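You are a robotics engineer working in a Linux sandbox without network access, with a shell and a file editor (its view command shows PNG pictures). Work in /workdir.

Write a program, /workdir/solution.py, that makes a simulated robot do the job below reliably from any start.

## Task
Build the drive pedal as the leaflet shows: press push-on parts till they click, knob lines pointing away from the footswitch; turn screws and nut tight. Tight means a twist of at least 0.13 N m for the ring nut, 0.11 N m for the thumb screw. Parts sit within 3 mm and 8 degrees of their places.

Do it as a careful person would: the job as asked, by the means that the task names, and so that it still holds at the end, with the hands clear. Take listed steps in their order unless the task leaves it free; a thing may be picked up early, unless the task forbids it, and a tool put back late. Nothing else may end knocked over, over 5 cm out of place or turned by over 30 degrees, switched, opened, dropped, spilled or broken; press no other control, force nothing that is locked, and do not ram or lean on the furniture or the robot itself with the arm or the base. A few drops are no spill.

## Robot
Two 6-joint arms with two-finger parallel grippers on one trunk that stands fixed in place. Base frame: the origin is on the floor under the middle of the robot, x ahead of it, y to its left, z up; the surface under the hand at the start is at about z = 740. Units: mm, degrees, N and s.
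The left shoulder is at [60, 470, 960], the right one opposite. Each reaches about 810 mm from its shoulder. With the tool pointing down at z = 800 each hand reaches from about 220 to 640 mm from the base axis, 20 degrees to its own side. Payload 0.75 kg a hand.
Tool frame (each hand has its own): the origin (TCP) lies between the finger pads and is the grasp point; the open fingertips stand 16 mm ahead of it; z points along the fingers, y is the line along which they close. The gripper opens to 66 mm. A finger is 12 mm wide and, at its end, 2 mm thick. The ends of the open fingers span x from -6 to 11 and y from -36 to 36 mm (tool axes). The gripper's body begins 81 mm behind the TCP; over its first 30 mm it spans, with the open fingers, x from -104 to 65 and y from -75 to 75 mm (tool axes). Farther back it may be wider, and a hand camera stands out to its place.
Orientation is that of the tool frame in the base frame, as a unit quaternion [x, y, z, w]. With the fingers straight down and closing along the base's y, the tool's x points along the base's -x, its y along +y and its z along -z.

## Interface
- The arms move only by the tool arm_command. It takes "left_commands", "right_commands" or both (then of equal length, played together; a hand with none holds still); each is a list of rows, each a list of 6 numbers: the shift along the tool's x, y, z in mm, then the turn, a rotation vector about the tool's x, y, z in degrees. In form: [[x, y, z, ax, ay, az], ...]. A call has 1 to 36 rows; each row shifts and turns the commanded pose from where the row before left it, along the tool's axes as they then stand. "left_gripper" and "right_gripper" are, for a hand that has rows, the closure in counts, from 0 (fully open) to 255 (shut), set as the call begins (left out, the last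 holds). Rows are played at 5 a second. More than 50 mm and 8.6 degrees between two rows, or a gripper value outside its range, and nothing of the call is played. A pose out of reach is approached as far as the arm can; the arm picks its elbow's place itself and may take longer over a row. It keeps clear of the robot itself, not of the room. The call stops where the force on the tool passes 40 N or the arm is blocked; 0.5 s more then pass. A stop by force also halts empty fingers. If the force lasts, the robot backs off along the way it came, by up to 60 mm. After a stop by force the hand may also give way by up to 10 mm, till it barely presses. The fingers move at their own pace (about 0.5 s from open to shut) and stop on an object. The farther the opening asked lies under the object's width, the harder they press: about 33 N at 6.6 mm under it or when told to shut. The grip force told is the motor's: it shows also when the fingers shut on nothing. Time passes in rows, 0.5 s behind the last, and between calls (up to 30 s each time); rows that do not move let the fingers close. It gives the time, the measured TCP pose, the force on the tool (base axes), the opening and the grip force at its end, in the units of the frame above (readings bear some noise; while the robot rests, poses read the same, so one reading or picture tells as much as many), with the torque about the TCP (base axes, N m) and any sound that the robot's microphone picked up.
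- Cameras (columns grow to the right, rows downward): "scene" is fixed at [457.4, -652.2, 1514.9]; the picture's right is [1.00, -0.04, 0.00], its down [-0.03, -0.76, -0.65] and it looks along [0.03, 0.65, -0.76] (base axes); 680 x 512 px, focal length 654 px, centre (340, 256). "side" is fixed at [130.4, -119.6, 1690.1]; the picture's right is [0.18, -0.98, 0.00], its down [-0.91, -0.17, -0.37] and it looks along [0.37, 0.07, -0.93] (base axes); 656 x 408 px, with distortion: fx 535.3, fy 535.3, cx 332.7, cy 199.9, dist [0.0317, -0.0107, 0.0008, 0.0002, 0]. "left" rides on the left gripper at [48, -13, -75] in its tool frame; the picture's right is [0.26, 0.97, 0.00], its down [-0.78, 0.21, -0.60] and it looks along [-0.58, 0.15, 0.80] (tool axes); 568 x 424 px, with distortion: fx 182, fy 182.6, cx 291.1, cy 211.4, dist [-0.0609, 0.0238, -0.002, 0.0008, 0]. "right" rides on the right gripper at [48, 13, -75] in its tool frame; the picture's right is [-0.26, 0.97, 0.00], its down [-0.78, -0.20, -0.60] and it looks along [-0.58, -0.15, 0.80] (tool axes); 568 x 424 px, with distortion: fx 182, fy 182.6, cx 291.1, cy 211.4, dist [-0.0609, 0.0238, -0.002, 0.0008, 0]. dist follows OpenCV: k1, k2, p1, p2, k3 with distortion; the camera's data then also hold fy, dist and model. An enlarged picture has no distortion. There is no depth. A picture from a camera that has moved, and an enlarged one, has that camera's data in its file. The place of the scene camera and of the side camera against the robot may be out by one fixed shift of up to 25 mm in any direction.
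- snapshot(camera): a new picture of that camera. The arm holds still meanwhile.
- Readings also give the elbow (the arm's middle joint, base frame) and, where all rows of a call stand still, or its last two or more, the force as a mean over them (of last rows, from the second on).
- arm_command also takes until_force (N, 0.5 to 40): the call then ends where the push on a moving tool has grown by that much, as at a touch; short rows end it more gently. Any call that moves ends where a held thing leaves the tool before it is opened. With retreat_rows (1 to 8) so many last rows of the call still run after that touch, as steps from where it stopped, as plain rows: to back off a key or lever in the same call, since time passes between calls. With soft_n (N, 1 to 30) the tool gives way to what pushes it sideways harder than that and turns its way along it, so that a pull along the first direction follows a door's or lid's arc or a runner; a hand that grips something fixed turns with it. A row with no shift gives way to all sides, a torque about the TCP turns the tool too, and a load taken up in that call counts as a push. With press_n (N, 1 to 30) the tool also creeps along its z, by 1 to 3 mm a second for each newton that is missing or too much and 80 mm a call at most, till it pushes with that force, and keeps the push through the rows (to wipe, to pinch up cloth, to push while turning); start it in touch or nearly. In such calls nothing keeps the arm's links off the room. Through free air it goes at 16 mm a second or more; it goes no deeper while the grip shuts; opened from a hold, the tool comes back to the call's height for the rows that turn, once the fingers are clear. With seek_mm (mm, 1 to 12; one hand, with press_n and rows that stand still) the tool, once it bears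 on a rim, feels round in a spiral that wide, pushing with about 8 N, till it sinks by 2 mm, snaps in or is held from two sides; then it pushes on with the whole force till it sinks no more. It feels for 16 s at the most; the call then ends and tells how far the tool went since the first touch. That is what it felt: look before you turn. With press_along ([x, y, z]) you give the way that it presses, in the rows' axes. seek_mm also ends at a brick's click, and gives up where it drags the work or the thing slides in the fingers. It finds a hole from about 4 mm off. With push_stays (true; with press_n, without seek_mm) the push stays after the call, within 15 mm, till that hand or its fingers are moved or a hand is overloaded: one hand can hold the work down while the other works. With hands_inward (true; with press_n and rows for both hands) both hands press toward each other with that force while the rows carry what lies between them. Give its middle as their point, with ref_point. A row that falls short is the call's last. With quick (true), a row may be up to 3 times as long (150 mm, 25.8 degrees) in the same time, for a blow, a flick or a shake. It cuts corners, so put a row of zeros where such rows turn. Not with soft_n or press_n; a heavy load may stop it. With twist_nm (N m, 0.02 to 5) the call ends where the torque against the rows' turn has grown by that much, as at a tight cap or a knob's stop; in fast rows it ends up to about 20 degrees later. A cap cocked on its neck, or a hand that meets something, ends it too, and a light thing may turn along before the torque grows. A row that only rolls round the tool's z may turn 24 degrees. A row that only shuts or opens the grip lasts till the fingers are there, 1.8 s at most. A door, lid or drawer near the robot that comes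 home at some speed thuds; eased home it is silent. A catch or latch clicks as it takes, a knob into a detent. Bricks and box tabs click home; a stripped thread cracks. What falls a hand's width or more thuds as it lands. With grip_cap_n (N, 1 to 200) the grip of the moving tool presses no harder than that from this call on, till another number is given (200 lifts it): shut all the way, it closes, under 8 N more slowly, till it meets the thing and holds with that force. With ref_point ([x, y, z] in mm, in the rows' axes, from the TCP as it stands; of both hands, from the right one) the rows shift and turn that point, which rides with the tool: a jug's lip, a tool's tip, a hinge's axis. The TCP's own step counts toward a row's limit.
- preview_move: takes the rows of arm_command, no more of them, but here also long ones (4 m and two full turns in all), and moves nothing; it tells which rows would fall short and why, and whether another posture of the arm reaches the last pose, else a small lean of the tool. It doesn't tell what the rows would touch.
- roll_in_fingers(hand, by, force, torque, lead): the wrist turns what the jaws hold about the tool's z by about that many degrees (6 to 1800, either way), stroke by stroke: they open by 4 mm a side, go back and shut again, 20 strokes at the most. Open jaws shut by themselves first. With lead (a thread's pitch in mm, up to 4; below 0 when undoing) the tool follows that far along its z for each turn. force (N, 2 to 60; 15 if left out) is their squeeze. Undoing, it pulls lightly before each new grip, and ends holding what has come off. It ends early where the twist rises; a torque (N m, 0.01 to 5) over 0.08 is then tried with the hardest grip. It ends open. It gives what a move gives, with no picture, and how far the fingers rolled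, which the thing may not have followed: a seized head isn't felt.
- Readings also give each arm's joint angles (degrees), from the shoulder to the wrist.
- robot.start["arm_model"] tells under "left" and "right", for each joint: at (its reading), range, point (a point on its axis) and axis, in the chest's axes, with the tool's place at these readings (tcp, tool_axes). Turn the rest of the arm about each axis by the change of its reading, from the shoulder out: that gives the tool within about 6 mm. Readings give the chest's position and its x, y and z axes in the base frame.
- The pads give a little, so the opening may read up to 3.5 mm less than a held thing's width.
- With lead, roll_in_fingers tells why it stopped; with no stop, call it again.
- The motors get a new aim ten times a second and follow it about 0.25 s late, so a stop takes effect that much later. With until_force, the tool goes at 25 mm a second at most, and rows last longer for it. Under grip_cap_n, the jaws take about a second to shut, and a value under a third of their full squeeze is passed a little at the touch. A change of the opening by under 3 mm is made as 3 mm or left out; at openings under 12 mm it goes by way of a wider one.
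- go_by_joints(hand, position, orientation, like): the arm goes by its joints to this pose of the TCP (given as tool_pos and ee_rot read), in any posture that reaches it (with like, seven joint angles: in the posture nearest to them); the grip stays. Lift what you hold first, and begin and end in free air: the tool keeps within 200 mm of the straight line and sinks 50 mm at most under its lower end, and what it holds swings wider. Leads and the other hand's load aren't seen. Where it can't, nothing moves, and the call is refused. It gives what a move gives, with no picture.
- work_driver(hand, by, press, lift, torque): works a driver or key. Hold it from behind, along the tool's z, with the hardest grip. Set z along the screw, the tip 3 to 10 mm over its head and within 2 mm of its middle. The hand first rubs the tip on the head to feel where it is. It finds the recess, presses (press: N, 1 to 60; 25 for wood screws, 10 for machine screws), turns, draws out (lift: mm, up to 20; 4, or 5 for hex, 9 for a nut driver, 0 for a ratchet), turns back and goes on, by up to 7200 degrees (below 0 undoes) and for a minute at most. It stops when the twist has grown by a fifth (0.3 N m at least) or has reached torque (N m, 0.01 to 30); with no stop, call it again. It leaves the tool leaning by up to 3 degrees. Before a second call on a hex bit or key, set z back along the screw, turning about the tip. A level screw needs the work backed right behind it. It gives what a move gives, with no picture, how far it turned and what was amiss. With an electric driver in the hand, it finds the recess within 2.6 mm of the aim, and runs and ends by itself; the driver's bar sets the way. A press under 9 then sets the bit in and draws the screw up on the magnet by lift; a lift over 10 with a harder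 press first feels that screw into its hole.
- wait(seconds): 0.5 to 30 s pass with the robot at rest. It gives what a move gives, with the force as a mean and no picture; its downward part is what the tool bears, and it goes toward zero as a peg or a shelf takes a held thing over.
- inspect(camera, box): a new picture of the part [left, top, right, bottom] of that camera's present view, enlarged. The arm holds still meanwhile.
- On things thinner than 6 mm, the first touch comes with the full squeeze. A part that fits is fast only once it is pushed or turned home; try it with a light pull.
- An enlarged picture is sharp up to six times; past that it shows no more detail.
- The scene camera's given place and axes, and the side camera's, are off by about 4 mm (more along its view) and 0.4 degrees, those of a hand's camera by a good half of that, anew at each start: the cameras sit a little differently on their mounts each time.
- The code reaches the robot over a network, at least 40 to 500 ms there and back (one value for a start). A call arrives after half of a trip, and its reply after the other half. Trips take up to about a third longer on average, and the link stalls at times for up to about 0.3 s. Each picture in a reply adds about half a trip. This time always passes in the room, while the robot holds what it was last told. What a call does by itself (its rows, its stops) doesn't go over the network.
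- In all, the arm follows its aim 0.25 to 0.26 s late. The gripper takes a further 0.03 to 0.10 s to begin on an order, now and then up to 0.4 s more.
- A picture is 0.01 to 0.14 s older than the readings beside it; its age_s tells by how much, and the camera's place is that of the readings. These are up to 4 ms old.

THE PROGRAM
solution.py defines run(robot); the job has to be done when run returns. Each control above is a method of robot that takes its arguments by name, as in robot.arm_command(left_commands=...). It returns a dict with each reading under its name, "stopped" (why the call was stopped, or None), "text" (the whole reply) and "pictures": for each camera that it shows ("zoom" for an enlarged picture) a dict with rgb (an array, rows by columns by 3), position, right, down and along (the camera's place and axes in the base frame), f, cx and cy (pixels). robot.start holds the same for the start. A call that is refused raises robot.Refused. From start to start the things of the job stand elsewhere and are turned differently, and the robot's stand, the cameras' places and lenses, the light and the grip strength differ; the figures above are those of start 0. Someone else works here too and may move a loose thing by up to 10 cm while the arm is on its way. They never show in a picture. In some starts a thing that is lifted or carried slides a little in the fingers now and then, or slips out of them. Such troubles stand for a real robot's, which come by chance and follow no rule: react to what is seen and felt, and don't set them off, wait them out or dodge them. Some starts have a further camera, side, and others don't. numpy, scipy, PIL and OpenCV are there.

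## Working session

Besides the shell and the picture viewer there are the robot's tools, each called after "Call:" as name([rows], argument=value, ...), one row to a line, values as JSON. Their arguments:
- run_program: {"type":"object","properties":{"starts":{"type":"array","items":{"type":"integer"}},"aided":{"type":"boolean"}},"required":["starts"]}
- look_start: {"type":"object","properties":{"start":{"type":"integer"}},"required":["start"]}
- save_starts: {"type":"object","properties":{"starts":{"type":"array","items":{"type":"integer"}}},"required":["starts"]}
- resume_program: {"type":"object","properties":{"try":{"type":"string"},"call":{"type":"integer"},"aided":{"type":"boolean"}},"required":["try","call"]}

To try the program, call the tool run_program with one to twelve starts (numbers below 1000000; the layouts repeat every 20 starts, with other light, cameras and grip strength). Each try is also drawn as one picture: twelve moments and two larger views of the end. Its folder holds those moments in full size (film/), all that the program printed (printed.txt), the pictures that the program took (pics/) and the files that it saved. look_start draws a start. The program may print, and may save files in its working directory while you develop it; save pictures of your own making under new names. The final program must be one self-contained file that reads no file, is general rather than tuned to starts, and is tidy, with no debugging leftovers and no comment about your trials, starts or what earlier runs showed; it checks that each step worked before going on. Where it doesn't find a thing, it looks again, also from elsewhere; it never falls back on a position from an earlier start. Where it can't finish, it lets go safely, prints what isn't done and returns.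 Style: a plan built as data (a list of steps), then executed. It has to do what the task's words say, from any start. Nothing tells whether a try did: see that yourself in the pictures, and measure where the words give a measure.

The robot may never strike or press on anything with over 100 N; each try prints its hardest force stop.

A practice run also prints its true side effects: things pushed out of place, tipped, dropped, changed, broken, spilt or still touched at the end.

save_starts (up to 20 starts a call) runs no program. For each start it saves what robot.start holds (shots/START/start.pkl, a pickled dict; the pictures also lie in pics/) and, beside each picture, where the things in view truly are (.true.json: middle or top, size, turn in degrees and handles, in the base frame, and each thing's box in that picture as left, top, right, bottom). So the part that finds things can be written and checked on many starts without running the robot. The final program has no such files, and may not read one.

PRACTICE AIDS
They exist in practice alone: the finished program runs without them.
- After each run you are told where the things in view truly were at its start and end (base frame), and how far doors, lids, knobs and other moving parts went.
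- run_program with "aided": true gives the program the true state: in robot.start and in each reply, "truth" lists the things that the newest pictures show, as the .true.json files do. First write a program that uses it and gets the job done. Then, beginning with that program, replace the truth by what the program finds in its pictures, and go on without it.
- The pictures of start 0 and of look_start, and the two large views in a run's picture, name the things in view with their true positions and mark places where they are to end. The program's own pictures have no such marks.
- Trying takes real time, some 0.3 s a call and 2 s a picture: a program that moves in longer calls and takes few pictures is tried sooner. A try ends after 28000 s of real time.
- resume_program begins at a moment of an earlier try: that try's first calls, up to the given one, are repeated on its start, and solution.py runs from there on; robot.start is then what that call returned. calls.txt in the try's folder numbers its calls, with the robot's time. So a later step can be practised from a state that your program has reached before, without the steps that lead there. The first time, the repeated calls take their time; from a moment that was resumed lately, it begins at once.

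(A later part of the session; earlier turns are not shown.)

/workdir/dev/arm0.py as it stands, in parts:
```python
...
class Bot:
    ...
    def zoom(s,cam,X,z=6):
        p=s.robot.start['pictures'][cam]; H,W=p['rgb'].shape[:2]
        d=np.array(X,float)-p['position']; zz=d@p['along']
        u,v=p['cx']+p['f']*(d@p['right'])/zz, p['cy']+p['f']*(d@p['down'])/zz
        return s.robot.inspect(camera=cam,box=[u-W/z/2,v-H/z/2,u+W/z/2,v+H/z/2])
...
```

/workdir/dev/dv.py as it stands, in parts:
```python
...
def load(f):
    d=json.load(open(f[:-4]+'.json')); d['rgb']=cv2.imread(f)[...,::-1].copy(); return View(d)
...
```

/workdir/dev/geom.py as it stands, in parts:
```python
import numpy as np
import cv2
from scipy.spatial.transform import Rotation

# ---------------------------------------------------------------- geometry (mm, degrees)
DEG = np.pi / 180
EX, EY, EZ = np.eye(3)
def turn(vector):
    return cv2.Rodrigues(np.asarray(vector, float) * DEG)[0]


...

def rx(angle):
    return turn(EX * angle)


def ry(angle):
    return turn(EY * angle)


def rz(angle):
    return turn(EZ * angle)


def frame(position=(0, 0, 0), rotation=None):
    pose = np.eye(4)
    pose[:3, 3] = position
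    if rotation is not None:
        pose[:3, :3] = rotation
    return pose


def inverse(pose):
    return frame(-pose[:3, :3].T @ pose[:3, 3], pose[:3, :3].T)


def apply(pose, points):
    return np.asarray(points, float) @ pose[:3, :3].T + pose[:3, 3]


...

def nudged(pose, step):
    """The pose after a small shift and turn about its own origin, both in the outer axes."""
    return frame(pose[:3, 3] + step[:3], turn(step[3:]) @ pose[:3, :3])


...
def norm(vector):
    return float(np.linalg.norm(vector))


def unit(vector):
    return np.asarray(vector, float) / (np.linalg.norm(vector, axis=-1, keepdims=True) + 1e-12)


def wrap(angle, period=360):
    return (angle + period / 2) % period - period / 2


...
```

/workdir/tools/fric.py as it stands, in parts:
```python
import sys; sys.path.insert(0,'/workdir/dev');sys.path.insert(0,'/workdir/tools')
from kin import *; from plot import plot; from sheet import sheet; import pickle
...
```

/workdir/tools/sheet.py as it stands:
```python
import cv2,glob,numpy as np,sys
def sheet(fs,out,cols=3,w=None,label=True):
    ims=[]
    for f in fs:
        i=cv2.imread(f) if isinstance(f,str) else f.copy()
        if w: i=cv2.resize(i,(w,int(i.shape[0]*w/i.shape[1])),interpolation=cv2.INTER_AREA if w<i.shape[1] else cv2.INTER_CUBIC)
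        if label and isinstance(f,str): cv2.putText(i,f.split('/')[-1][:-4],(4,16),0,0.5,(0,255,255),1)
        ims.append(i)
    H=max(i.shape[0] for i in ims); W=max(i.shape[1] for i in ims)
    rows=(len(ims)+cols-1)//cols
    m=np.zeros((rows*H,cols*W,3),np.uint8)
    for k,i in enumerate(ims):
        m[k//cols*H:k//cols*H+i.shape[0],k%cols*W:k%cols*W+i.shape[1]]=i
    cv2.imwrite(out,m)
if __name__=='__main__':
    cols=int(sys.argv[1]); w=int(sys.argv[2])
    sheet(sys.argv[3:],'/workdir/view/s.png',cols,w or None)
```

```bash
cd /workdir && cat > /tmp/a.py <<'E'
import sys,pickle,cv2,numpy as np; sys.path.insert(0,'/workdir/tools')
from sheet import sheet
ims=[]
for st in (0,2,6):
    for th,h,r in pickle.load(open(f'/workdir/runs/014_start{st}/log.pkl','rb')):
        im=r['pictures']['zoom']['rgb'][...,::-1]; H,W=im.shape[:2]
        im=im[H//2-170:H//2+170,W//2-170:W//2+170].copy(); cv2.putText(im,f"{st} {th['name']}",(3,14),0,.5,(0,255,255)); ims.append((th['name'],im))
ims.sort(key=lambda a:a[0])
A=[i for n,i in ims]; print(len(A))
sheet(A[:42],'/workdir/view/s.png',7,270); sheet(A[42:],'/workdir/view/s2.png',7,270)
E
python /tmp/a.py
```

```text
84
```

View /workdir/view/s.png

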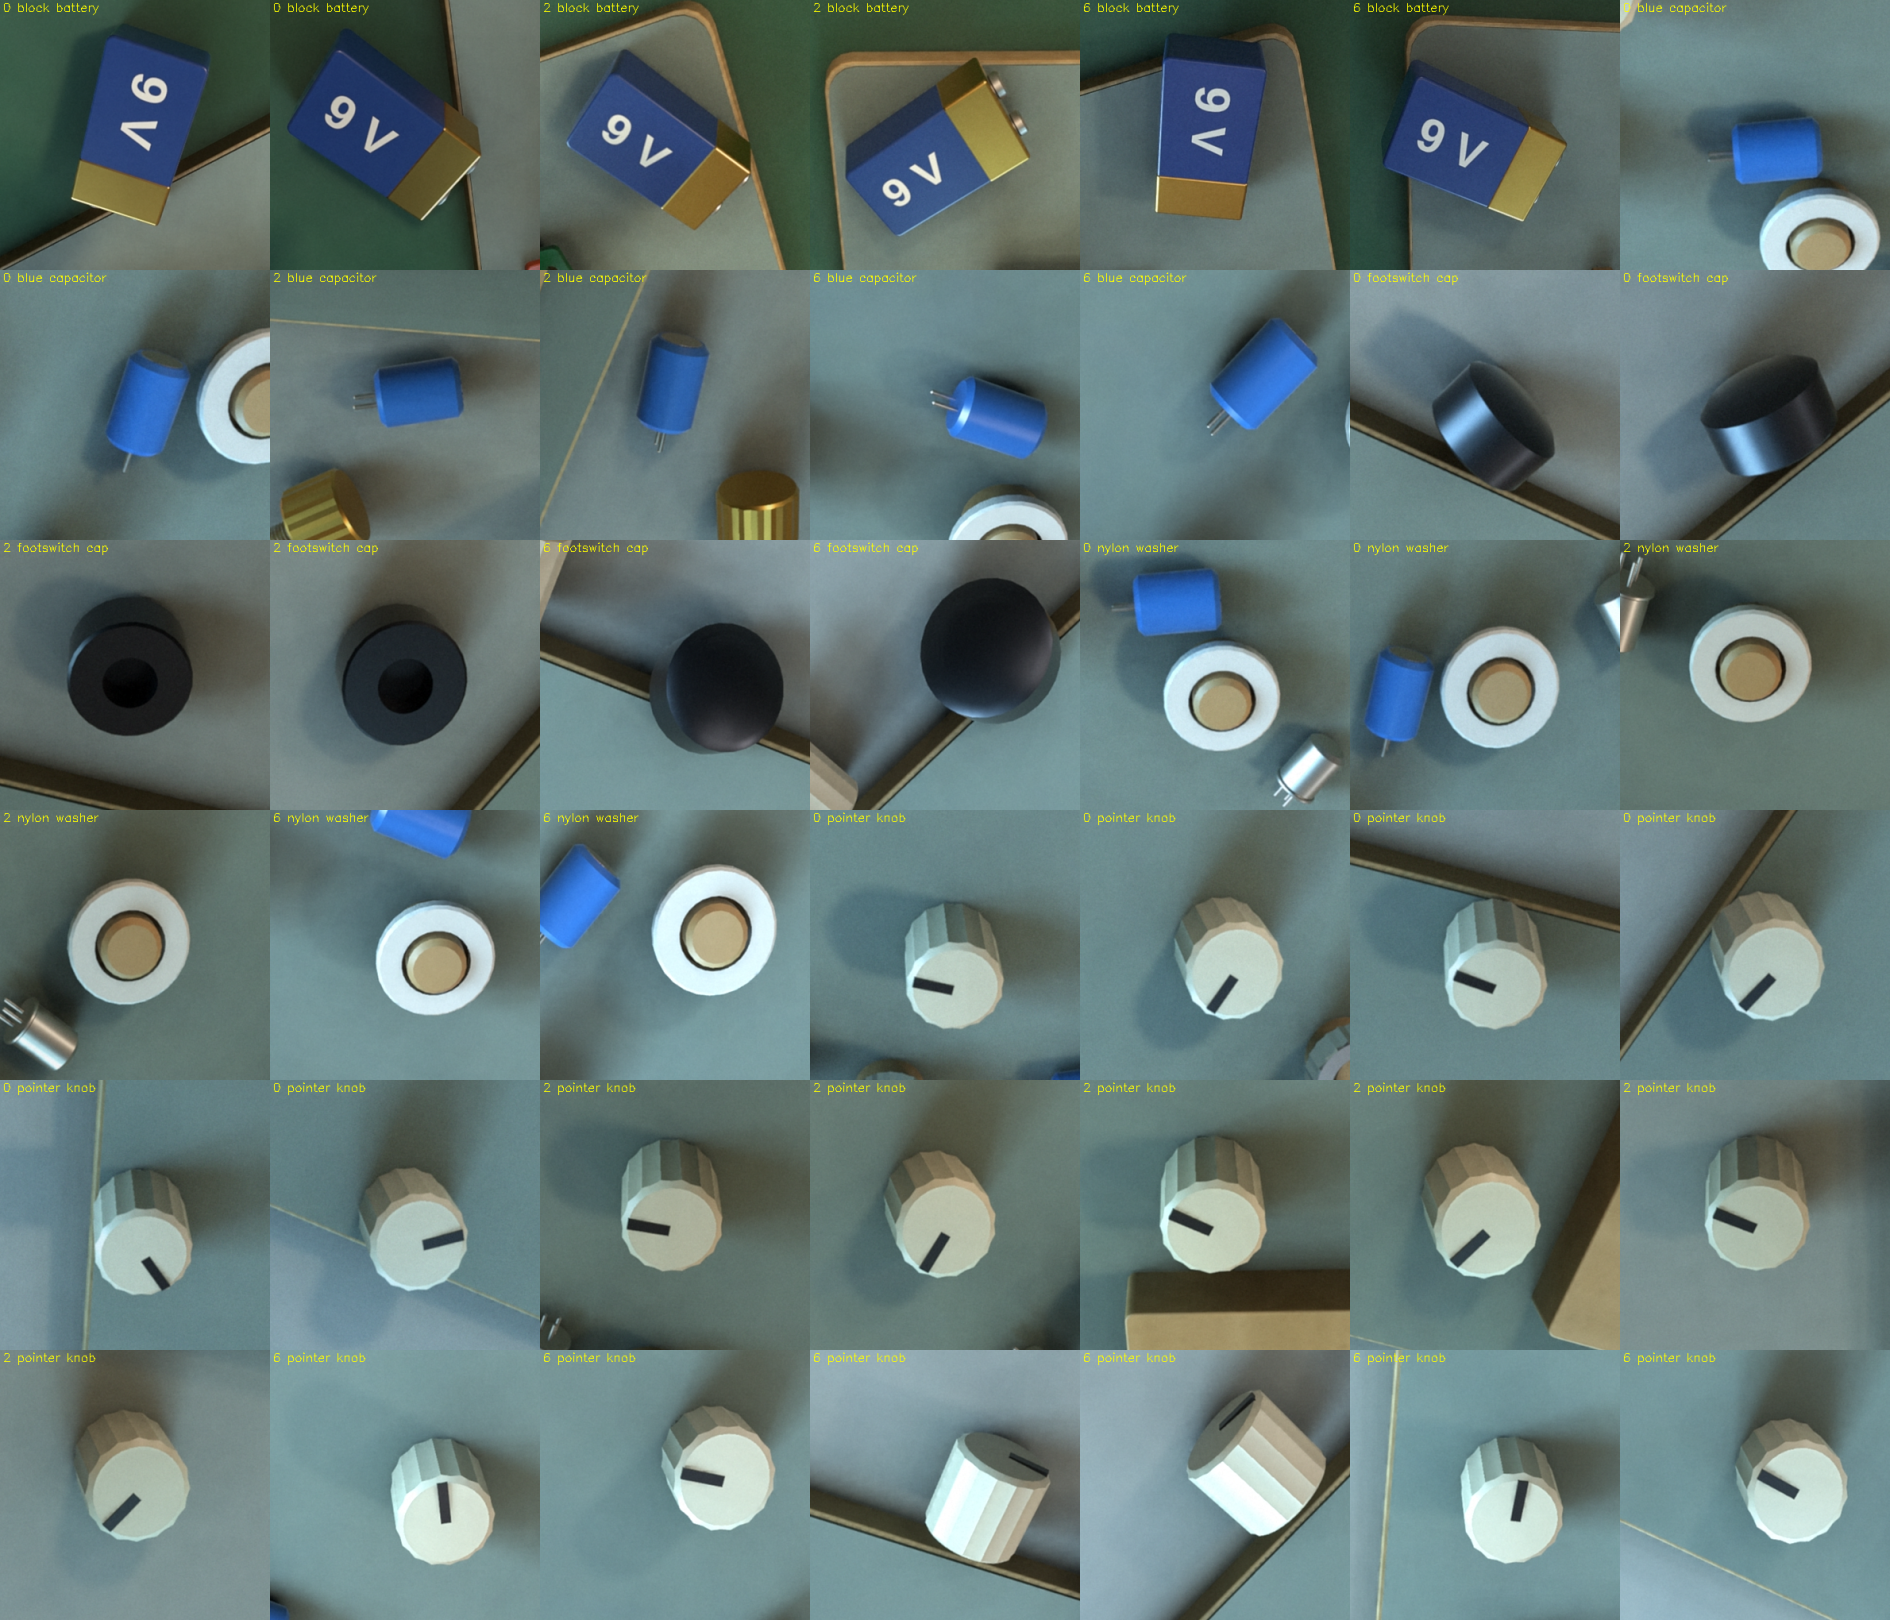

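View /workdir/view/s2.png

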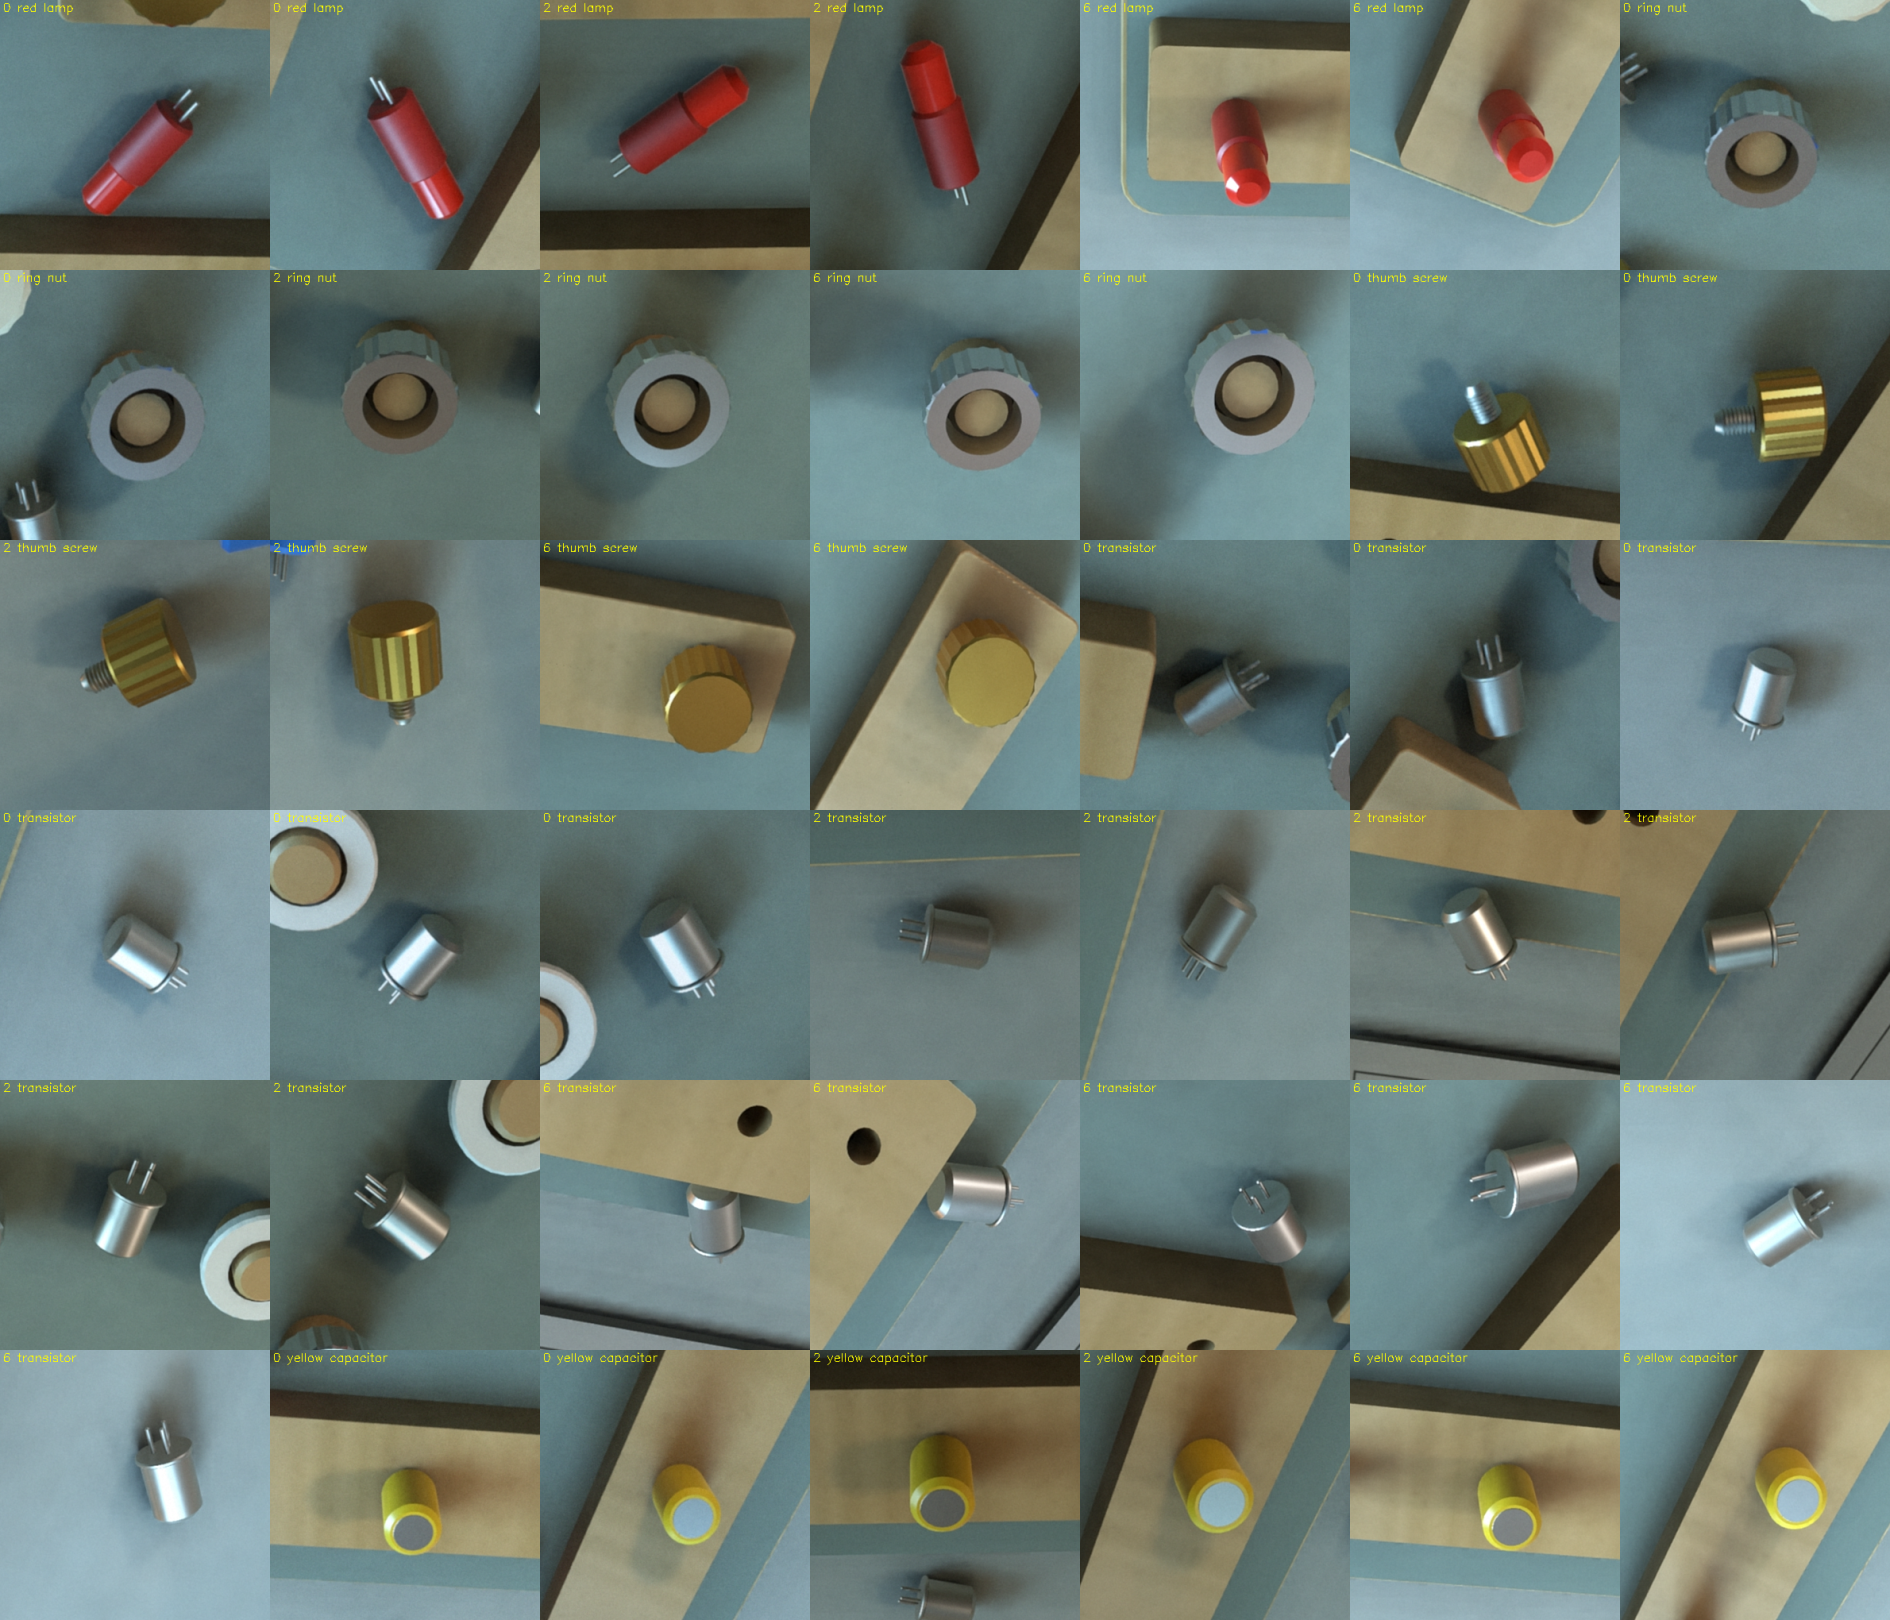

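```bash
cd /workdir
python - <<'E'
s=open('dev/geom.py').read()
s=s.replace('''def rx(angle):
    return turn(EX * angle)


def ry(angle):
    return turn(EY * angle)


def rz(angle):
    return turn(EZ * angle)
''','''def rx(angle):
    c, s = math.cos(angle * DEG), math.sin(angle * DEG)
    return np.array([[1, 0, 0], [0, c, -s], [0, s, c]])


def ry(angle):
    c, s = math.cos(angle * DEG), math.sin(angle * DEG)
    return np.array([[c, 0, s], [0, 1, 0], [-s, 0, c]])


def rz(angle):
    c, s = math.cos(angle * DEG), math.sin(angle * DEG)
    return np.array([[c, -s, 0], [s, c, 0], [0, 0, 1]])
''').replace('''import numpy as np
import cv2
from scipy.spatial.transform import Rotation
''','''import functools
import itertools
import math

import cv2
import numpy as np
from scipy.spatial import ConvexHull
from scipy.spatial.transform import Rotation
''').replace('''def nudged(pose, step):
    """The pose after a small shift and turn about its own origin, both in the outer axes."""
    return frame(pose[:3, 3] + step[:3], turn(step[3:]) @ pose[:3, :3])
''','''def nudged(pose, step, pivot=None):
    """The pose after a shift and a turn about the pivot (or its own origin), both in the outer axes."""
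    pivot, rotation = pose[:3, 3] if pivot is None else pivot, turn(step[3:])
    return frame(pivot + step[:3] + rotation @ (pose[:3, 3] - pivot), rotation @ pose[:3, :3])
''')
s+='''

def sphere(count):
    """Directions spread evenly over the sphere."""
    z, angle = 1 - (2 * np.arange(count) + 1) / count, np.arange(count) * 2.39996323
    return np.c_[np.sqrt(1 - z * z) * np.cos(angle), np.sqrt(1 - z * z) * np.sin(angle), z]


def grid(*axes):
    return np.stack(np.meshgrid(*axes, indexing='ij'), -1).reshape(-1, len(axes))
'''
open('dev/geom.py','w').write(s)
E
cat > dev/shape.py <<'E'
from geom import *  # DEV


# ---------------------------------------------------------------- shapes

VIEWPOINTS = sphere(400)


class Shape:
    """A rigid thing as the edges that a camera sees of it and the solids that it is made of."""

    def __init__(self, spacing=2.0):
        self.spacing = spacing
        self.points, self.tangents = np.zeros((0, 3)), np.zeros((0, 3))
        self.mantles = np.zeros((0, 5))
        self.rods, self.blocks, self.hulls = np.zeros((0, 5)), np.zeros((0, 6)), []
        self.low, self.high = np.full(3, np.inf), np.full(3, -np.inf)
        self.sketches = {}
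        self.tags, self.mtags, self.tag = [], [], ''  # DEV

    @property
    def middle(self):
        return (self.low + self.high) / 2

    @property
    def reach(self):
        return norm(self.high - self.low) / 2

    def include(self, corners):
        self.low, self.high = np.min([self.low, *corners], 0), np.max([self.high, *corners], 0)
        return self

    def edge(self, points, tangents):
        self.points = np.vstack([self.points, points])
        self.tangents = np.vstack([self.tangents, np.broadcast_to(tangents, points.shape)])
        self.tags += [self.tag] * len(points)  # DEV
        return self

    def line(self, a, b):
        a, b = np.array(a, float), np.array(b, float)
        self.tag = f'line {a.round(1).tolist()} {b.round(1).tolist()}'  # DEV
        count = max(2, int(norm(b - a) / self.spacing))
        return self.edge(a + np.outer((np.arange(count) + 0.5) / count, b - a), unit(b - a))

    def circle(self, x, y, z, radius):
        self.tag = f'circle {x},{y},{z},{radius}'  # DEV
        angles = np.linspace(0, 2 * np.pi, int(np.clip(radius * 9 / self.spacing, 14, 64)), endpoint=False)
        c, s = np.cos(angles), np.sin(angles)
        return self.edge(np.c_[x + radius * c, y + radius * s, z + 0 * c], np.c_[-s, c, 0 * c])

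    def core(self, x, y, radius, low, high):
        """An upright cylinder that shows no edges."""
        self.rods = np.vstack([self.rods, [x, y, radius, low, high]])
        return self.include([(x - radius, y - radius, low), (x + radius, y + radius, high)])

    def rod(self, x, y, radius, low, high, bevel=0.0, foot=True, top=True):
        """An upright cylinder with a bevelled top."""
        count = max(2, int((high - low - bevel) / (0.7 * self.spacing)))
        levels = low + (np.arange(count) + 0.5) / count * (high - low - bevel)
        self.mantles = np.vstack([self.mantles] + [[x, y, z, radius, side] for z in levels for side in (1, -1)])
        self.mtags += [f'mantle {x},{y},{low}-{high},{radius}'] * (2 * count)  # DEV
        self.core(x, y, radius, low, high - bevel)
        if foot:
            self.circle(x, y, low, radius)
        if top:
            self.circle(x, y, high - bevel, radius)
        if top and bevel:
            self.circle(x, y, high, radius - bevel).core(x, y, radius - bevel, low, high)
        return self

    def box(self, x0, x1, y0, y1, low, high):
        """A box that shows no edges."""
        self.blocks = np.vstack([self.blocks, [x0, y0, low, x1, y1, high]])
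        return self.include([(x0, y0, low), (x1, y1, high)])

    def block(self, x0, x1, y0, y1, low, high, corner=0.0, foot=True):
        """A box whose upright edges are rounded."""
        for z in (low, high) if foot else (high,):
            for y in (y0, y1) if x1 - x0 > 3 else ():
                self.line((x0 + corner, y, z), (x1 - corner, y, z))
            for x in (x0, x1) if y1 - y0 > 3 else ():
                self.line((x, y0 + corner, z), (x, y1 - corner, z))
        return self.box(x0, x1, y0, y1, low, high)

    def hull(self, corners):
        """A convex solid that shows no edges."""
        self.hulls.append(np.unique(ConvexHull(corners).equations.round(6), axis=0))
        return self.include(corners)

    def outline(self, eye):
        """The edge points that the eye sees, the cylinders' sides among them, and their directions."""
        towards = eye[:2] - self.mantles[:, :2]
        distance = np.linalg.norm(towards, axis=1) + 1e-9
        radius, side = self.mantles[:, 3], self.mantles[:, 4]
        angle = np.arctan2(towards[:, 1], towards[:, 0]) + side * np.arccos(np.minimum(radius / distance, 1))
        sides = self.mantles[:, :3] + np.c_[radius * np.cos(angle), radius * np.sin(angle), 0 * angle]
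        points = np.vstack([self.points, sides])
        tangents = np.vstack([self.tangents, np.tile(EZ, (len(sides), 1))])
        across = np.linalg.norm(np.cross(tangents, unit(eye - points)), axis=1)
        seen = ~self.hides(points, eye) & (across > (np.arange(len(points)) * 0.618034) % 1)
        self.seen = np.flatnonzero(seen)  # DEV
        return points[seen], tangents[seen]

    def sketch(self, viewpoint, count=72):
        """A fixed number of outline points and directions, as seen from one of the standard viewpoints."""
        if viewpoint not in self.sketches:
            points, tangents = self.outline(self.middle + 250 * VIEWPOINTS[viewpoint])
            chosen = np.linspace(0, len(points) - 1, count).astype(int)
            self.sketches[viewpoint] = np.stack([points[chosen], tangents[chosen]])
        return self.sketches[viewpoint]

    def hides(self, points, eye, grow=-0.15):
        """Which of the points lie behind one of the solids."""
        ray = eye - points
        ray = np.where(np.abs(ray) < 1e-9, 1e-9, ray)
        hidden = np.zeros(len(points), bool)
        a, b = (self.low - grow - points) / ray, (self.high + grow - points) / ray
        near = np.maximum(np.minimum(a, b).max(1), 0) < np.minimum(np.maximum(a, b).min(1), 1)
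        points, ray = points[near], ray[near]
        if len(self.blocks) and len(points):
            a = (self.blocks[None, :, :3] - grow - points[:, None]) / ray[:, None]
            b = (self.blocks[None, :, 3:] + grow - points[:, None]) / ray[:, None]
            enter, leave = np.minimum(a, b).max(2), np.maximum(a, b).min(2)
            hidden[near] |= (np.maximum(enter, 0) < np.minimum(leave, 1)).any(1)
        if len(self.rods) and len(points):
            x, y = points[:, :1] - self.rods[:, 0], points[:, 1:2] - self.rods[:, 1]
            flat = (ray[:, :2] ** 2).sum(1, keepdims=True)
            middle = -(x * ray[:, :1] + y * ray[:, 1:2]) / flat
            half = np.sqrt(np.maximum(middle ** 2 - (x * x + y * y - (self.rods[:, 2] + grow) ** 2) / flat, 0))
            a = (self.rods[:, 3] - grow - points[:, 2:]) / ray[:, 2:]
            b = (self.rods[:, 4] + grow - points[:, 2:]) / ray[:, 2:]
            enter = np.maximum(np.maximum(middle - half, np.minimum(a, b)), 0)
            hidden[near] |= (enter < np.minimum(np.minimum(middle + half, np.maximum(a, b)), 1)).any(1)
        for planes in self.hulls if len(points) else ():
            slope = ray @ planes[:, :3].T + 1e-9
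            cut = (grow - planes[:, 3] - points @ planes[:, :3].T) / slope
            hidden[near] |= np.where(slope < 0, cut, 0).max(1).clip(0) < np.where(slope > 0, cut, 1).min(1).clip(None, 1)
        return hidden

    def clearance(self, points, limit):
        """How far the nearest of the points is from the solids, up to the limit."""
        points = points[((points > self.low - limit) & (points < self.high + limit)).all(1)]
        nearest = limit
        if len(points) and len(self.blocks):
            gaps = np.maximum(self.blocks[:, :3] - points[:, None], points[:, None] - self.blocks[:, 3:])
            nearest = min(nearest, gaps.max(2).min())
        if len(points) and len(self.rods):
            aside = np.hypot(points[:, :1] - self.rods[:, 0], points[:, 1:2] - self.rods[:, 1]) - self.rods[:, 2]
            above = np.maximum(self.rods[:, 3] - points[:, 2:], points[:, 2:] - self.rods[:, 4])
            nearest = min(nearest, np.maximum(aside, above).min())
        for planes in self.hulls if len(points) else ():
            nearest = min(nearest, (points @ planes[:, :3].T + planes[:, 3]).max(1).min())
        return nearest
E
cat > dev/models.py <<'E'
from shape import *  # DEV


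# ---------------------------------------------------------------- the kit and the hands

RACK_HOLES = [(85, -70 - 38 * i) for i in range(6)]
SCREW_HOLES = [(15, -203), (15, -249)]
PEGS = [(15, -90), (15, -145)]
POTS = [(26, 0), (47, -14.5), (47, 14.5)]


def mat_shape():
    s = Shape(3.0).block(-115, 115, -280, 280, -9, -0.4, 10)
    for sign in (-1, 1):
        s.block(sign * 106 - 5, sign * 106 + 5, -15, 15, 0, 4.5, 1, foot=False)
        for side in (-1, 1):
            s.block(sign * 70 - 10, sign * 70 + 10, side * 37 - 5, side * 37 + 5, 0, 5.6, 1, foot=False)
    s.block(72, 98, -275, -55, 0, 12, 2).block(2, 28, -264, -188, 0, 13.9, 2)
    for x, y in RACK_HOLES:
        s.circle(x, y, 12.1, 2.6)
    for x, y in SCREW_HOLES:
        s.circle(x, y, 14, 2.85)
    for x, y in PEGS:
        s.core(x, y, 8, 0, 8).core(x, y, 5.5, 0, 12)
    return s


def plate_shape():
    s = Shape().block(-100, 100, -31, 31, 0, 6.8, 5, foot=False)
    for x in (-90, 90):
        s.circle(x, 0, 6.85, 2.8)
    for x, y in [(-37, -19), (-37, 19), (2, -9), (2, 9), (68, -19), (68, 19), (72, 0)]:
        s.rod(x, y, 3.45, 7.2, 13, 0.5)
    for x, y in [(-37, 19), (72, 0)]:
        s.rod(x, y, 1.75, 13, 21, 0.7, foot=False)
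    for x in (-77.3, -48.7):
        s.block(x - 0.75, x + 0.75, -16, 16, 7.1, 11.5)
    return s.block(-74, -52, -26.5, -25.05, 7.1, 20).block(-74, -52, 25.05, 26.5, 7.1, 12.8)


def board_shape():
    s = Shape().block(-61, 61, -25, 25, 0, 2, 2, foot=False)
    for x in (-26, -1):
        for y in (-18, 0, 18):
            s.rod(x, y, 5.52, 2.3, 6.9).circle(x, y, 7.1, 2.5)
    s.circle(57, 0, 2, 2.13).circle(-52, 19, 2, 2.13)
    s.rod(-49, 0, 9, 2.4, 25, 0.6).rod(-49, 0, 5.9, 25.1, 37.5, 0.5).rod(-49, 0, 4.4, 37.5, 48.8, 0.9, foot=False)
    for x, y in POTS:
        s.rod(x, y, 6.9, 2.4, 15.8, 0.5).rod(x, y, 2.96, 15.8, 40.8, 0.95, foot=False)
    return s


def shell_shape():
    s = Shape().block(-80.8, 80.8, -29, 29, 0, 33.8, 4)
    for sign in (-1, 1):
        s.block(sign * 90 - 9, sign * 90 + 9, -15, 15, 0, 2.5, 2, foot=False).circle(sign * 90, 0, 2.6, 3.25)
    s.circle(-34, 0, 33.9, 6.37).circle(-11, 0, 33.9, 4.2)
    for x, y in POTS:
        s.circle(x + 15, y, 33.9, 3.6)
    return s


def battery_shape():
    s = Shape(1.2).block(-13, 13, -22, 24, 0, 17, 1)
    for x in (-13, 13):
        s.line((x, -10, 0), (x, -10, 17))
        for y in (-22, 24):
            s.line((x, y, 1), (x, y, 16))
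    for z in (0, 17):
        s.line((-13, -10, z), (13, -10, z))
    return s.box(-10, 10, -24, -22, 5, 12)


def transistor_shape():
    return Shape(0.7).rod(0, 0, 4.9, 0, 0.9).rod(0, 0, 4.4, 0.9, 11, 0.9, foot=False).core(0, 0, 2, -5, 0)


def capacitor_shape():
    return Shape(0.7).rod(0, 0, 5, 1, 15, 1).circle(0, 0, 0, 4).core(0, 0, 4, 0, 1).core(0, 0, 2, -5, 0)


def lamp_shape():
    return Shape(0.7).rod(0, 0, 4, 0, 13).rod(0, 0, 3.6, 13, 23, 1.5, foot=False).core(0, 0, 2, -5, 0)


def screw_shape():
    return Shape(0.7).rod(0, 0, 7.9, 0, 12, 0.8).rod(0, 0, 2.4, -7, 0, top=False).core(0, 0, 1.5, -8, 0)


def washer_shape():
    return Shape(1.0).rod(0, 0, 11, 0, 3).circle(0, 0, 3, 6.4)


def nut_shape():
    return Shape(1.0).rod(0, 0, 9.9, 0, 8, 0.5).circle(0, 0, 8, 6.2)


def knob_shape():
    return Shape(0.9).rod(0, 0, 8.9, 0, 17, 0.9).circle(0, 0, 0, 3.3)


def cap_shape():
    return Shape(1.0).rod(0, 0, 11, 0, 10).circle(0, 0, 0, 4.8).core(0, 0, 6, 10, 11.5)


def finger_section(depth):
    """The x and y bounds of a finger, so far behind its tip; y counts from the tip's inner edge."""
    return -4.7 - 0.28 * depth, 4.7 + 0.2 * depth, 0.105 * depth, 1.8 + 0.33 * depth


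def finger_corners(depth, side):
    x0, x1, y0, y1 = finger_section(depth)
    return np.array([(x, side * y, -depth) for x, y in ((x0, y0), (x1, y0), (x1, y1), (x0, y1))])


def finger_shape(side):
    tip, knee = finger_corners(0, side), finger_corners(53, side)
    s = Shape(1.0).hull(np.vstack([tip, knee])).line(tip[0], tip[1])
    for k in range(3):
        s.line(tip[k], finger_corners(40, side)[k])
    return s.hull(np.vstack([knee, grid((-27, 25), (5.6 * side, 27 * side), (-62, -97))]))


def palm_shape():
    return Shape().box(-108, 62, -75, 75, -130, -97).box(-108, 62, -60, 60, -215, -130)
E
cat > dev/vis.py <<'E'
from models import *  # DEV


# ---------------------------------------------------------------- pictures

def camera_pose(picture):
    u, _, v = np.linalg.svd(np.array([picture['right'], picture['down'], picture['along']], float).T)
    return frame(picture['position'], u @ v)


class View:
    """An undistorted picture and the camera that took it."""

    def __init__(self, picture, camera):
        self.rgb, self.camera, self.pose = picture['rgb'], camera, camera.pose
        self.height, self.width = self.rgb.shape[:2]
        self.focal = np.array([picture['f'], picture.get('fy', picture['f'])], float)
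        self.centre = np.array([picture['cx'], picture['cy']], float) - 0.5
        self.cache = {}

    @property
    def eye(self):
        return self.pose[:3, 3]

    def project(self, points):
        local = (points - self.eye) @ self.pose[:3, :3]
        return local[..., :2] / np.maximum(local[..., 2:], 1e-3) * self.focal + self.centre

    def scale(self, point):
        """Pixels for each millimetre at that point."""
        return self.focal[0] / max((point - self.eye) @ self.pose[:3, 2], 10.0)

    def rays(self, pixels):
        flat = (np.asarray(pixels, float) - self.centre) / self.focal
        return np.concatenate([flat, np.ones_like(flat[..., :1])], -1) @ self.pose[:3, :3].T

    def on_level(self, pixels, z):
        rays = self.rays(pixels)
        return self.eye + rays * (z - self.eye[2]) / np.minimum(rays[..., 2:], -1e-3)

    def inside(self, pixels, margin=4):
        return ((pixels > margin) & (pixels < np.array([self.width, self.height]) - 1 - margin)).all(-1)

    def normals(self, points, tangents):
        """The pixels of edge points, and the edges' normals in the picture."""
        pixels = self.project(points)
        run = unit(self.project(points + 0.1 * tangents) - pixels)
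        return pixels, np.stack([-run[..., 1], run[..., 0]], -1)

    def slopes(self, points, normals, pivot):
        """How each point moves along its normal when it is shifted, or turned about the pivot."""
        local = (points - self.eye) @ self.pose[:3, :3]
        scaled = normals * self.focal / local[:, 2:]
        shift = np.c_[scaled, -(scaled * local[:, :2]).sum(1) / local[:, 2]] @ self.pose[:3, :3].T
        return np.c_[shift, np.cross(points - pivot, shift) * DEG]

    def smooth(self, blur):
        if blur not in self.cache:
            self.cache[blur] = cv2.GaussianBlur(np.sqrt(self.rgb.astype(np.float32) + 6) * 16, (0, 0), blur)
        return self.cache[blur]

    def sample(self, pixels, blur):
        pixels = pixels.astype(np.float32)
        return cv2.remap(self.smooth(blur), pixels[..., 0], pixels[..., 1], cv2.INTER_LINEAR,
                         borderMode=cv2.BORDER_REPLICATE)

    def lookup(self, pixels):
        """The places of pixels in the flattened picture."""
        u = np.clip(pixels[..., 0] + 0.5, 0, self.width - 1).astype(np.int32)
        return u + self.width * np.clip(pixels[..., 1] + 0.5, 0, self.height - 1).astype(np.int32)

    def ridges(self):
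        """The picture's sharp edges as thin lines, and the direction of their normals."""
        if 'ridges' not in self.cache:
            image = self.smooth(1.0)
            gx, gy = cv2.Sobel(image, -1, 1, 0), cv2.Sobel(image, -1, 0, 1)
            xx, yy, xy = [cv2.transform(a, np.ones((1, 3))) for a in (gx * gx, gy * gy, gx * gy)]
            angle, size = 0.5 * np.arctan2(2 * xy, xx - yy), np.sqrt(xx + yy)
            floor = max(16.0, 2.6 * float(np.median(size)))
            thin = cv2.Canny((size * np.cos(angle)).astype(np.int16), (size * np.sin(angle)).astype(np.int16),
                             floor, 2 * floor, L2gradient=True) > 0
            self.cache['ridges'] = thin & (size > 0.9 * cv2.GaussianBlur(size, (0, 0), 3) + 0.25 * floor), angle / DEG
        return self.cache['ridges']

    def edge_scores(self, pixels, normals, spread):
        """How well each of these outline points lies on an edge of its direction (0 to 1)."""
        if 'distances' not in self.cache:
            thin, angle = self.ridges()
            maps = np.array([cv2.distanceTransform((~thin | (np.abs(wrap(angle - 22.5 * k, 180)) > 22)).astype(np.uint8),
                                                   cv2.DIST_L2, 3) for k in range(8)])
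            maps = np.minimum(4 * maps, 254).astype(np.uint8)
            maps[:, [0, -1]] = maps[:, :, [0, -1]] = 255
            self.cache['distances'] = maps.ravel()
        table = np.r_[np.exp(-0.5 * (np.arange(255) / 4 / spread) ** 2), 0.2].astype(np.float32)
        kind = np.rint(np.arctan2(normals[..., 1], normals[..., 0]) / (22.5 * DEG)).astype(np.int32) % 8
        return table[self.cache['distances'][self.lookup(pixels) + kind * self.width * self.height]]

    def edges_near(self, pixels, normals, reach):
        """Along each normal, the places and strengths of the clearest edges."""
        stride = max(1.0, reach / 12)
        blur = 0.7 if stride < 1.3 else round(1.2 * stride) / 2
        count = int(reach / stride) + 2
        steps = np.arange(-count, count + 1) * stride
        line = pixels[:, None] + steps[None, :, None] * normals[:, None]
        aside = np.c_[normals[:, 1], -normals[:, 0]][:, None] * 1.5 * stride
        rows = [self.sample(line + k * aside, blur) for k in (-1, 0, 1)]
        profile = sum(rows) / 3
        slope = np.linalg.norm(profile[:, 2:] - profile[:, :-2], axis=2)
        cross = np.linalg.norm(rows[2] - rows[0], axis=2)[:, 2:-2] / 1.5
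        before, here, after = slope[:, :-2], slope[:, 1:-1], slope[:, 2:]
        peak = (here > before) & (here >= after) & (cross < 0.7 * here) & self.inside(line[:, 2:-2], 1)
        places = steps[2:-2] + stride * 0.5 * (before - after) / np.minimum(before - 2 * here + after, -1e-6)
        strength = np.where(peak, here, 0)
        best = np.argsort(-strength, axis=1)[:, :5]
        strength = np.take_along_axis(strength, best, 1)
        return np.take_along_axis(places, best, 1), strength ** 2 / (strength ** 2 + 10.0 ** 2)

    def open_to(self, points, veils):
        """Which of the points are in the picture and hidden by none of the veils (shape, pose, growth)."""
        keep = self.inside(self.project(points))
        for shape, back, grow in veils:
            keep[keep] = ~shape.hides(apply(back, points[keep]), apply(back, self.eye), grow)
        return keep

    def outline(self, shape, pose, veils=(), most=700):
        """The shape's edge points that this view shows, and their directions, in the base frame."""
        points, tangents = shape.outline(apply(inverse(pose), self.eye))
        points = apply(pose, points)
        keep = np.flatnonzero(self.open_to(points, veils))
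        if len(keep) > most:
            keep = keep[np.linspace(0, len(keep) - 1, most).astype(int)]
        self.keep = shape.seen[keep]  # DEV
        return points[keep], tangents[keep] @ pose[:3, :3].T


def match(offsets, places, strengths, sigma):
    """The likeliest edge for each point: its distance, its weight and how good a match it is."""
    gaps = places - offsets[:, None]
    likely = strengths * np.exp(-0.5 * (gaps / sigma) ** 2)
    best = likely.argmax(1)[:, None]
    top = np.take_along_axis(likely, best, 1)[:, 0]
    return np.take_along_axis(gaps, best, 1)[:, 0], top * top / (likely.sum(1) + 0.05) / (top + 0.05), top


def rough_step(view, points, tangents, pivot, cover):
    """The small motion, out of those that the covariance allows, that best lays the outline on edges."""
    chosen = np.linspace(0, len(points) - 1, min(len(points), 160)).astype(int)
    points = points[chosen]
    pixels, normals = view.normals(points, tangents[chosen])
    values, vectors = np.linalg.eigh(cover)
    root = vectors * np.sqrt(values.clip(0))
    moves = np.stack([view.slopes(points, np.tile(axis, (len(points), 1)), pivot) @ root for axis in np.eye(2)], 1)
    doubt = math.sqrt((moves ** 2).sum((1, 2)).mean() / 2)
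    if doubt < 1.5:
        return np.zeros(6), doubt
    random, moves = np.random.default_rng(0), moves.reshape(-1, 6).T.astype(np.float32)
    tries = 1.2 * random.normal(size=(int(np.clip(200 * doubt, 600, 5000)), 6))
    for spread in np.geomspace(max(doubt / 3, 2), 1.5, 5):
        moved = pixels.astype(np.float32) + (tries.astype(np.float32) @ moves).reshape(len(tries), -1, 2)
        scores = view.edge_scores(moved, normals, spread).mean(1) - 0.004 * (tries ** 2).sum(1)
        best = tries[np.argsort(-scores)[:24]]
        tries = np.vstack([best, np.repeat(best, 20, 0) + random.normal(size=(480, 6)) * min(0.8 * spread / doubt, 0.5)])
    return root @ best[0], doubt


def fit_outline(view, shape, pose, pivot, cover, veils, search=True):
    """Moves the shape onto the picture's edges: the motion, what is learnt of it, and the share that matched."""
    step = np.zeros(6)
    points, tangents = view.outline(shape, pose, veils)
    if len(points) < 12:
        return None
    doubt = 6.0
    if search:
        step, doubt = rough_step(view, points, tangents, pivot, cover)
    for reach in (9, 5, 4) if doubt > 1.5 else (5, 4):
        start = step
        if step.any():
            points, tangents = view.outline(shape, nudged(pose, step, pivot), veils)
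        if len(points) < 12:
            return None
        pixels, normals = view.normals(points, tangents)
        slopes = view.slopes(points, normals, pivot + step[:3])
        places, strengths = view.edges_near(pixels, normals, reach)
        for sigma in np.geomspace(reach / 2.5, max(reach / 5, 0.9), 4):
            offsets = slopes @ (step - start)
            gaps, weights, matched = match(offsets, places, strengths, sigma)
            weights = weights / 2
            learnt = slopes.T @ (slopes * weights[:, None])
            step = cover @ np.linalg.solve(np.eye(6) + learnt @ cover, slopes.T @ (weights * (gaps + slopes @ step)))
    return step, learnt, float(matched.mean()), len(points)
E
cat > dev/world.py <<'E'
from vis import *  # DEV


# ---------------------------------------------------------------- what is known of the poses

class Body:
    """A frame that rides on its parent. Its place there is six numbers of the world's estimate."""

    def __init__(self, world, name, parent, local, doubt, shape=None):
        self.world, self.name, self.shape = world, name, shape
        self.index = slice(len(world.cover), len(world.cover) + 6)
        world.cover = np.pad(world.cover, (0, 6))
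        world.bodies.append(self)
        self.known = True
        self.attach(parent, local, doubt)

    def attach(self, parent, local, doubt):
        """Sets the place anew, with standard errors along and about the parent's axes."""
        self.parent, self.local = parent, np.array(local, float)
        self.world.cover[self.index] = self.world.cover[:, self.index] = 0
        self.loosen(doubt)

    def put(self, parent, pose, doubt):
        self.attach(parent, pose if parent is None else inverse(parent.pose) @ pose, doubt)

    def loosen(self, doubt):
        self.world.cover[self.index, self.index] += np.diag(np.square(np.repeat(doubt, 6 // len(doubt))))

    @property
    def pose(self):
        return self.local if self.parent is None else self.parent.pose @ self.local

    @property
    def middle(self):
        return apply(self.pose, self.shape.middle)

    def slopes(self, pivot):
        """The body's shift at the pivot and its turn, for each number of the estimate."""
        if self.parent is None:
            slopes, axes = np.zeros((6, len(self.world.cover))), np.eye(3)
        else:
            slopes, axes = self.parent.slopes(pivot), self.parent.pose[:3, :3]
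        swing = np.cross(axes.T, pivot - self.pose[:3, 3]).T * DEG
        slopes[:, self.index] = np.block([[axes, swing], [np.zeros((3, 3)), axes]])
        return slopes

    def correct(self, step):
        self.local = nudged(self.local, step)


class World:
    """All poses, the arms' errors and the cameras' mounts, as one Gaussian estimate."""

    def __init__(self):
        self.cover, self.bodies = np.zeros((0, 0)), []

    def solids(self, *but):
        return [body for body in self.bodies if body.shape is not None and body.known and body not in but]

    def veils(self, view, *but):
        """What may hide an edge in this view; the fingers with a margin, but not the camera's own mount."""
        return [(body.shape, inverse(body.pose), 0.6 if body.shape.hulls else -0.15) for body in self.solids(*but)
                if body.shape.clearance(apply(inverse(body.pose), view.eye[None]), 12.0) >= 12]

    def doubt(self, body, other, pivot):
        """The covariance of one body's shift and turn against another."""
        slopes = body.slopes(pivot) - other.slopes(pivot)
        return slopes @ self.cover @ slopes.T

    def learn(self, slopes, cover, step, learnt):
        """Takes in that the motion with these slopes and this covariance was found to be the step."""
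        gain = self.cover @ slopes.T
        change = gain @ np.linalg.solve(cover, step)
        self.cover = self.cover - gain @ learnt @ np.linalg.solve(np.eye(len(step)) + cover @ learnt, gain.T)
        self.cover = (self.cover + self.cover.T) / 2
        for body in self.bodies:
            body.correct(change[body.index])

    def fit(self, view, body, least=0.3):
        """Corrects the estimate by the body's edges in the view; returns how well they matched."""
        pose, veils = body.pose, self.veils(view, body)
        points = view.outline(body.shape, pose, veils)[0]
        if len(points) < 12:
            return 0.0
        pivot = points.mean(0)
        slopes = body.slopes(pivot) - view.camera.slopes(pivot)
        size = math.sqrt(((points - pivot) ** 2).sum(1).mean())
        cover = slopes @ self.cover @ slopes.T + np.diag(np.repeat([0.08, 0.03 + 4 / size], 3) ** 2)
        found = fit_outline(view, body.shape, pose, pivot, cover, veils)
        if found is None:
            return 0.0
        step, learnt, matched, _ = found
        body.last = (step.round(1), round(matched, 2), found[3], round(float(step @ np.linalg.solve(cover, step)), 1))  # DEV
        if matched >= least:
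            self.learn(slopes, cover, step, learnt)
            view.pose = view.camera.pose
        return matched
E
```

```text
(no output)
```

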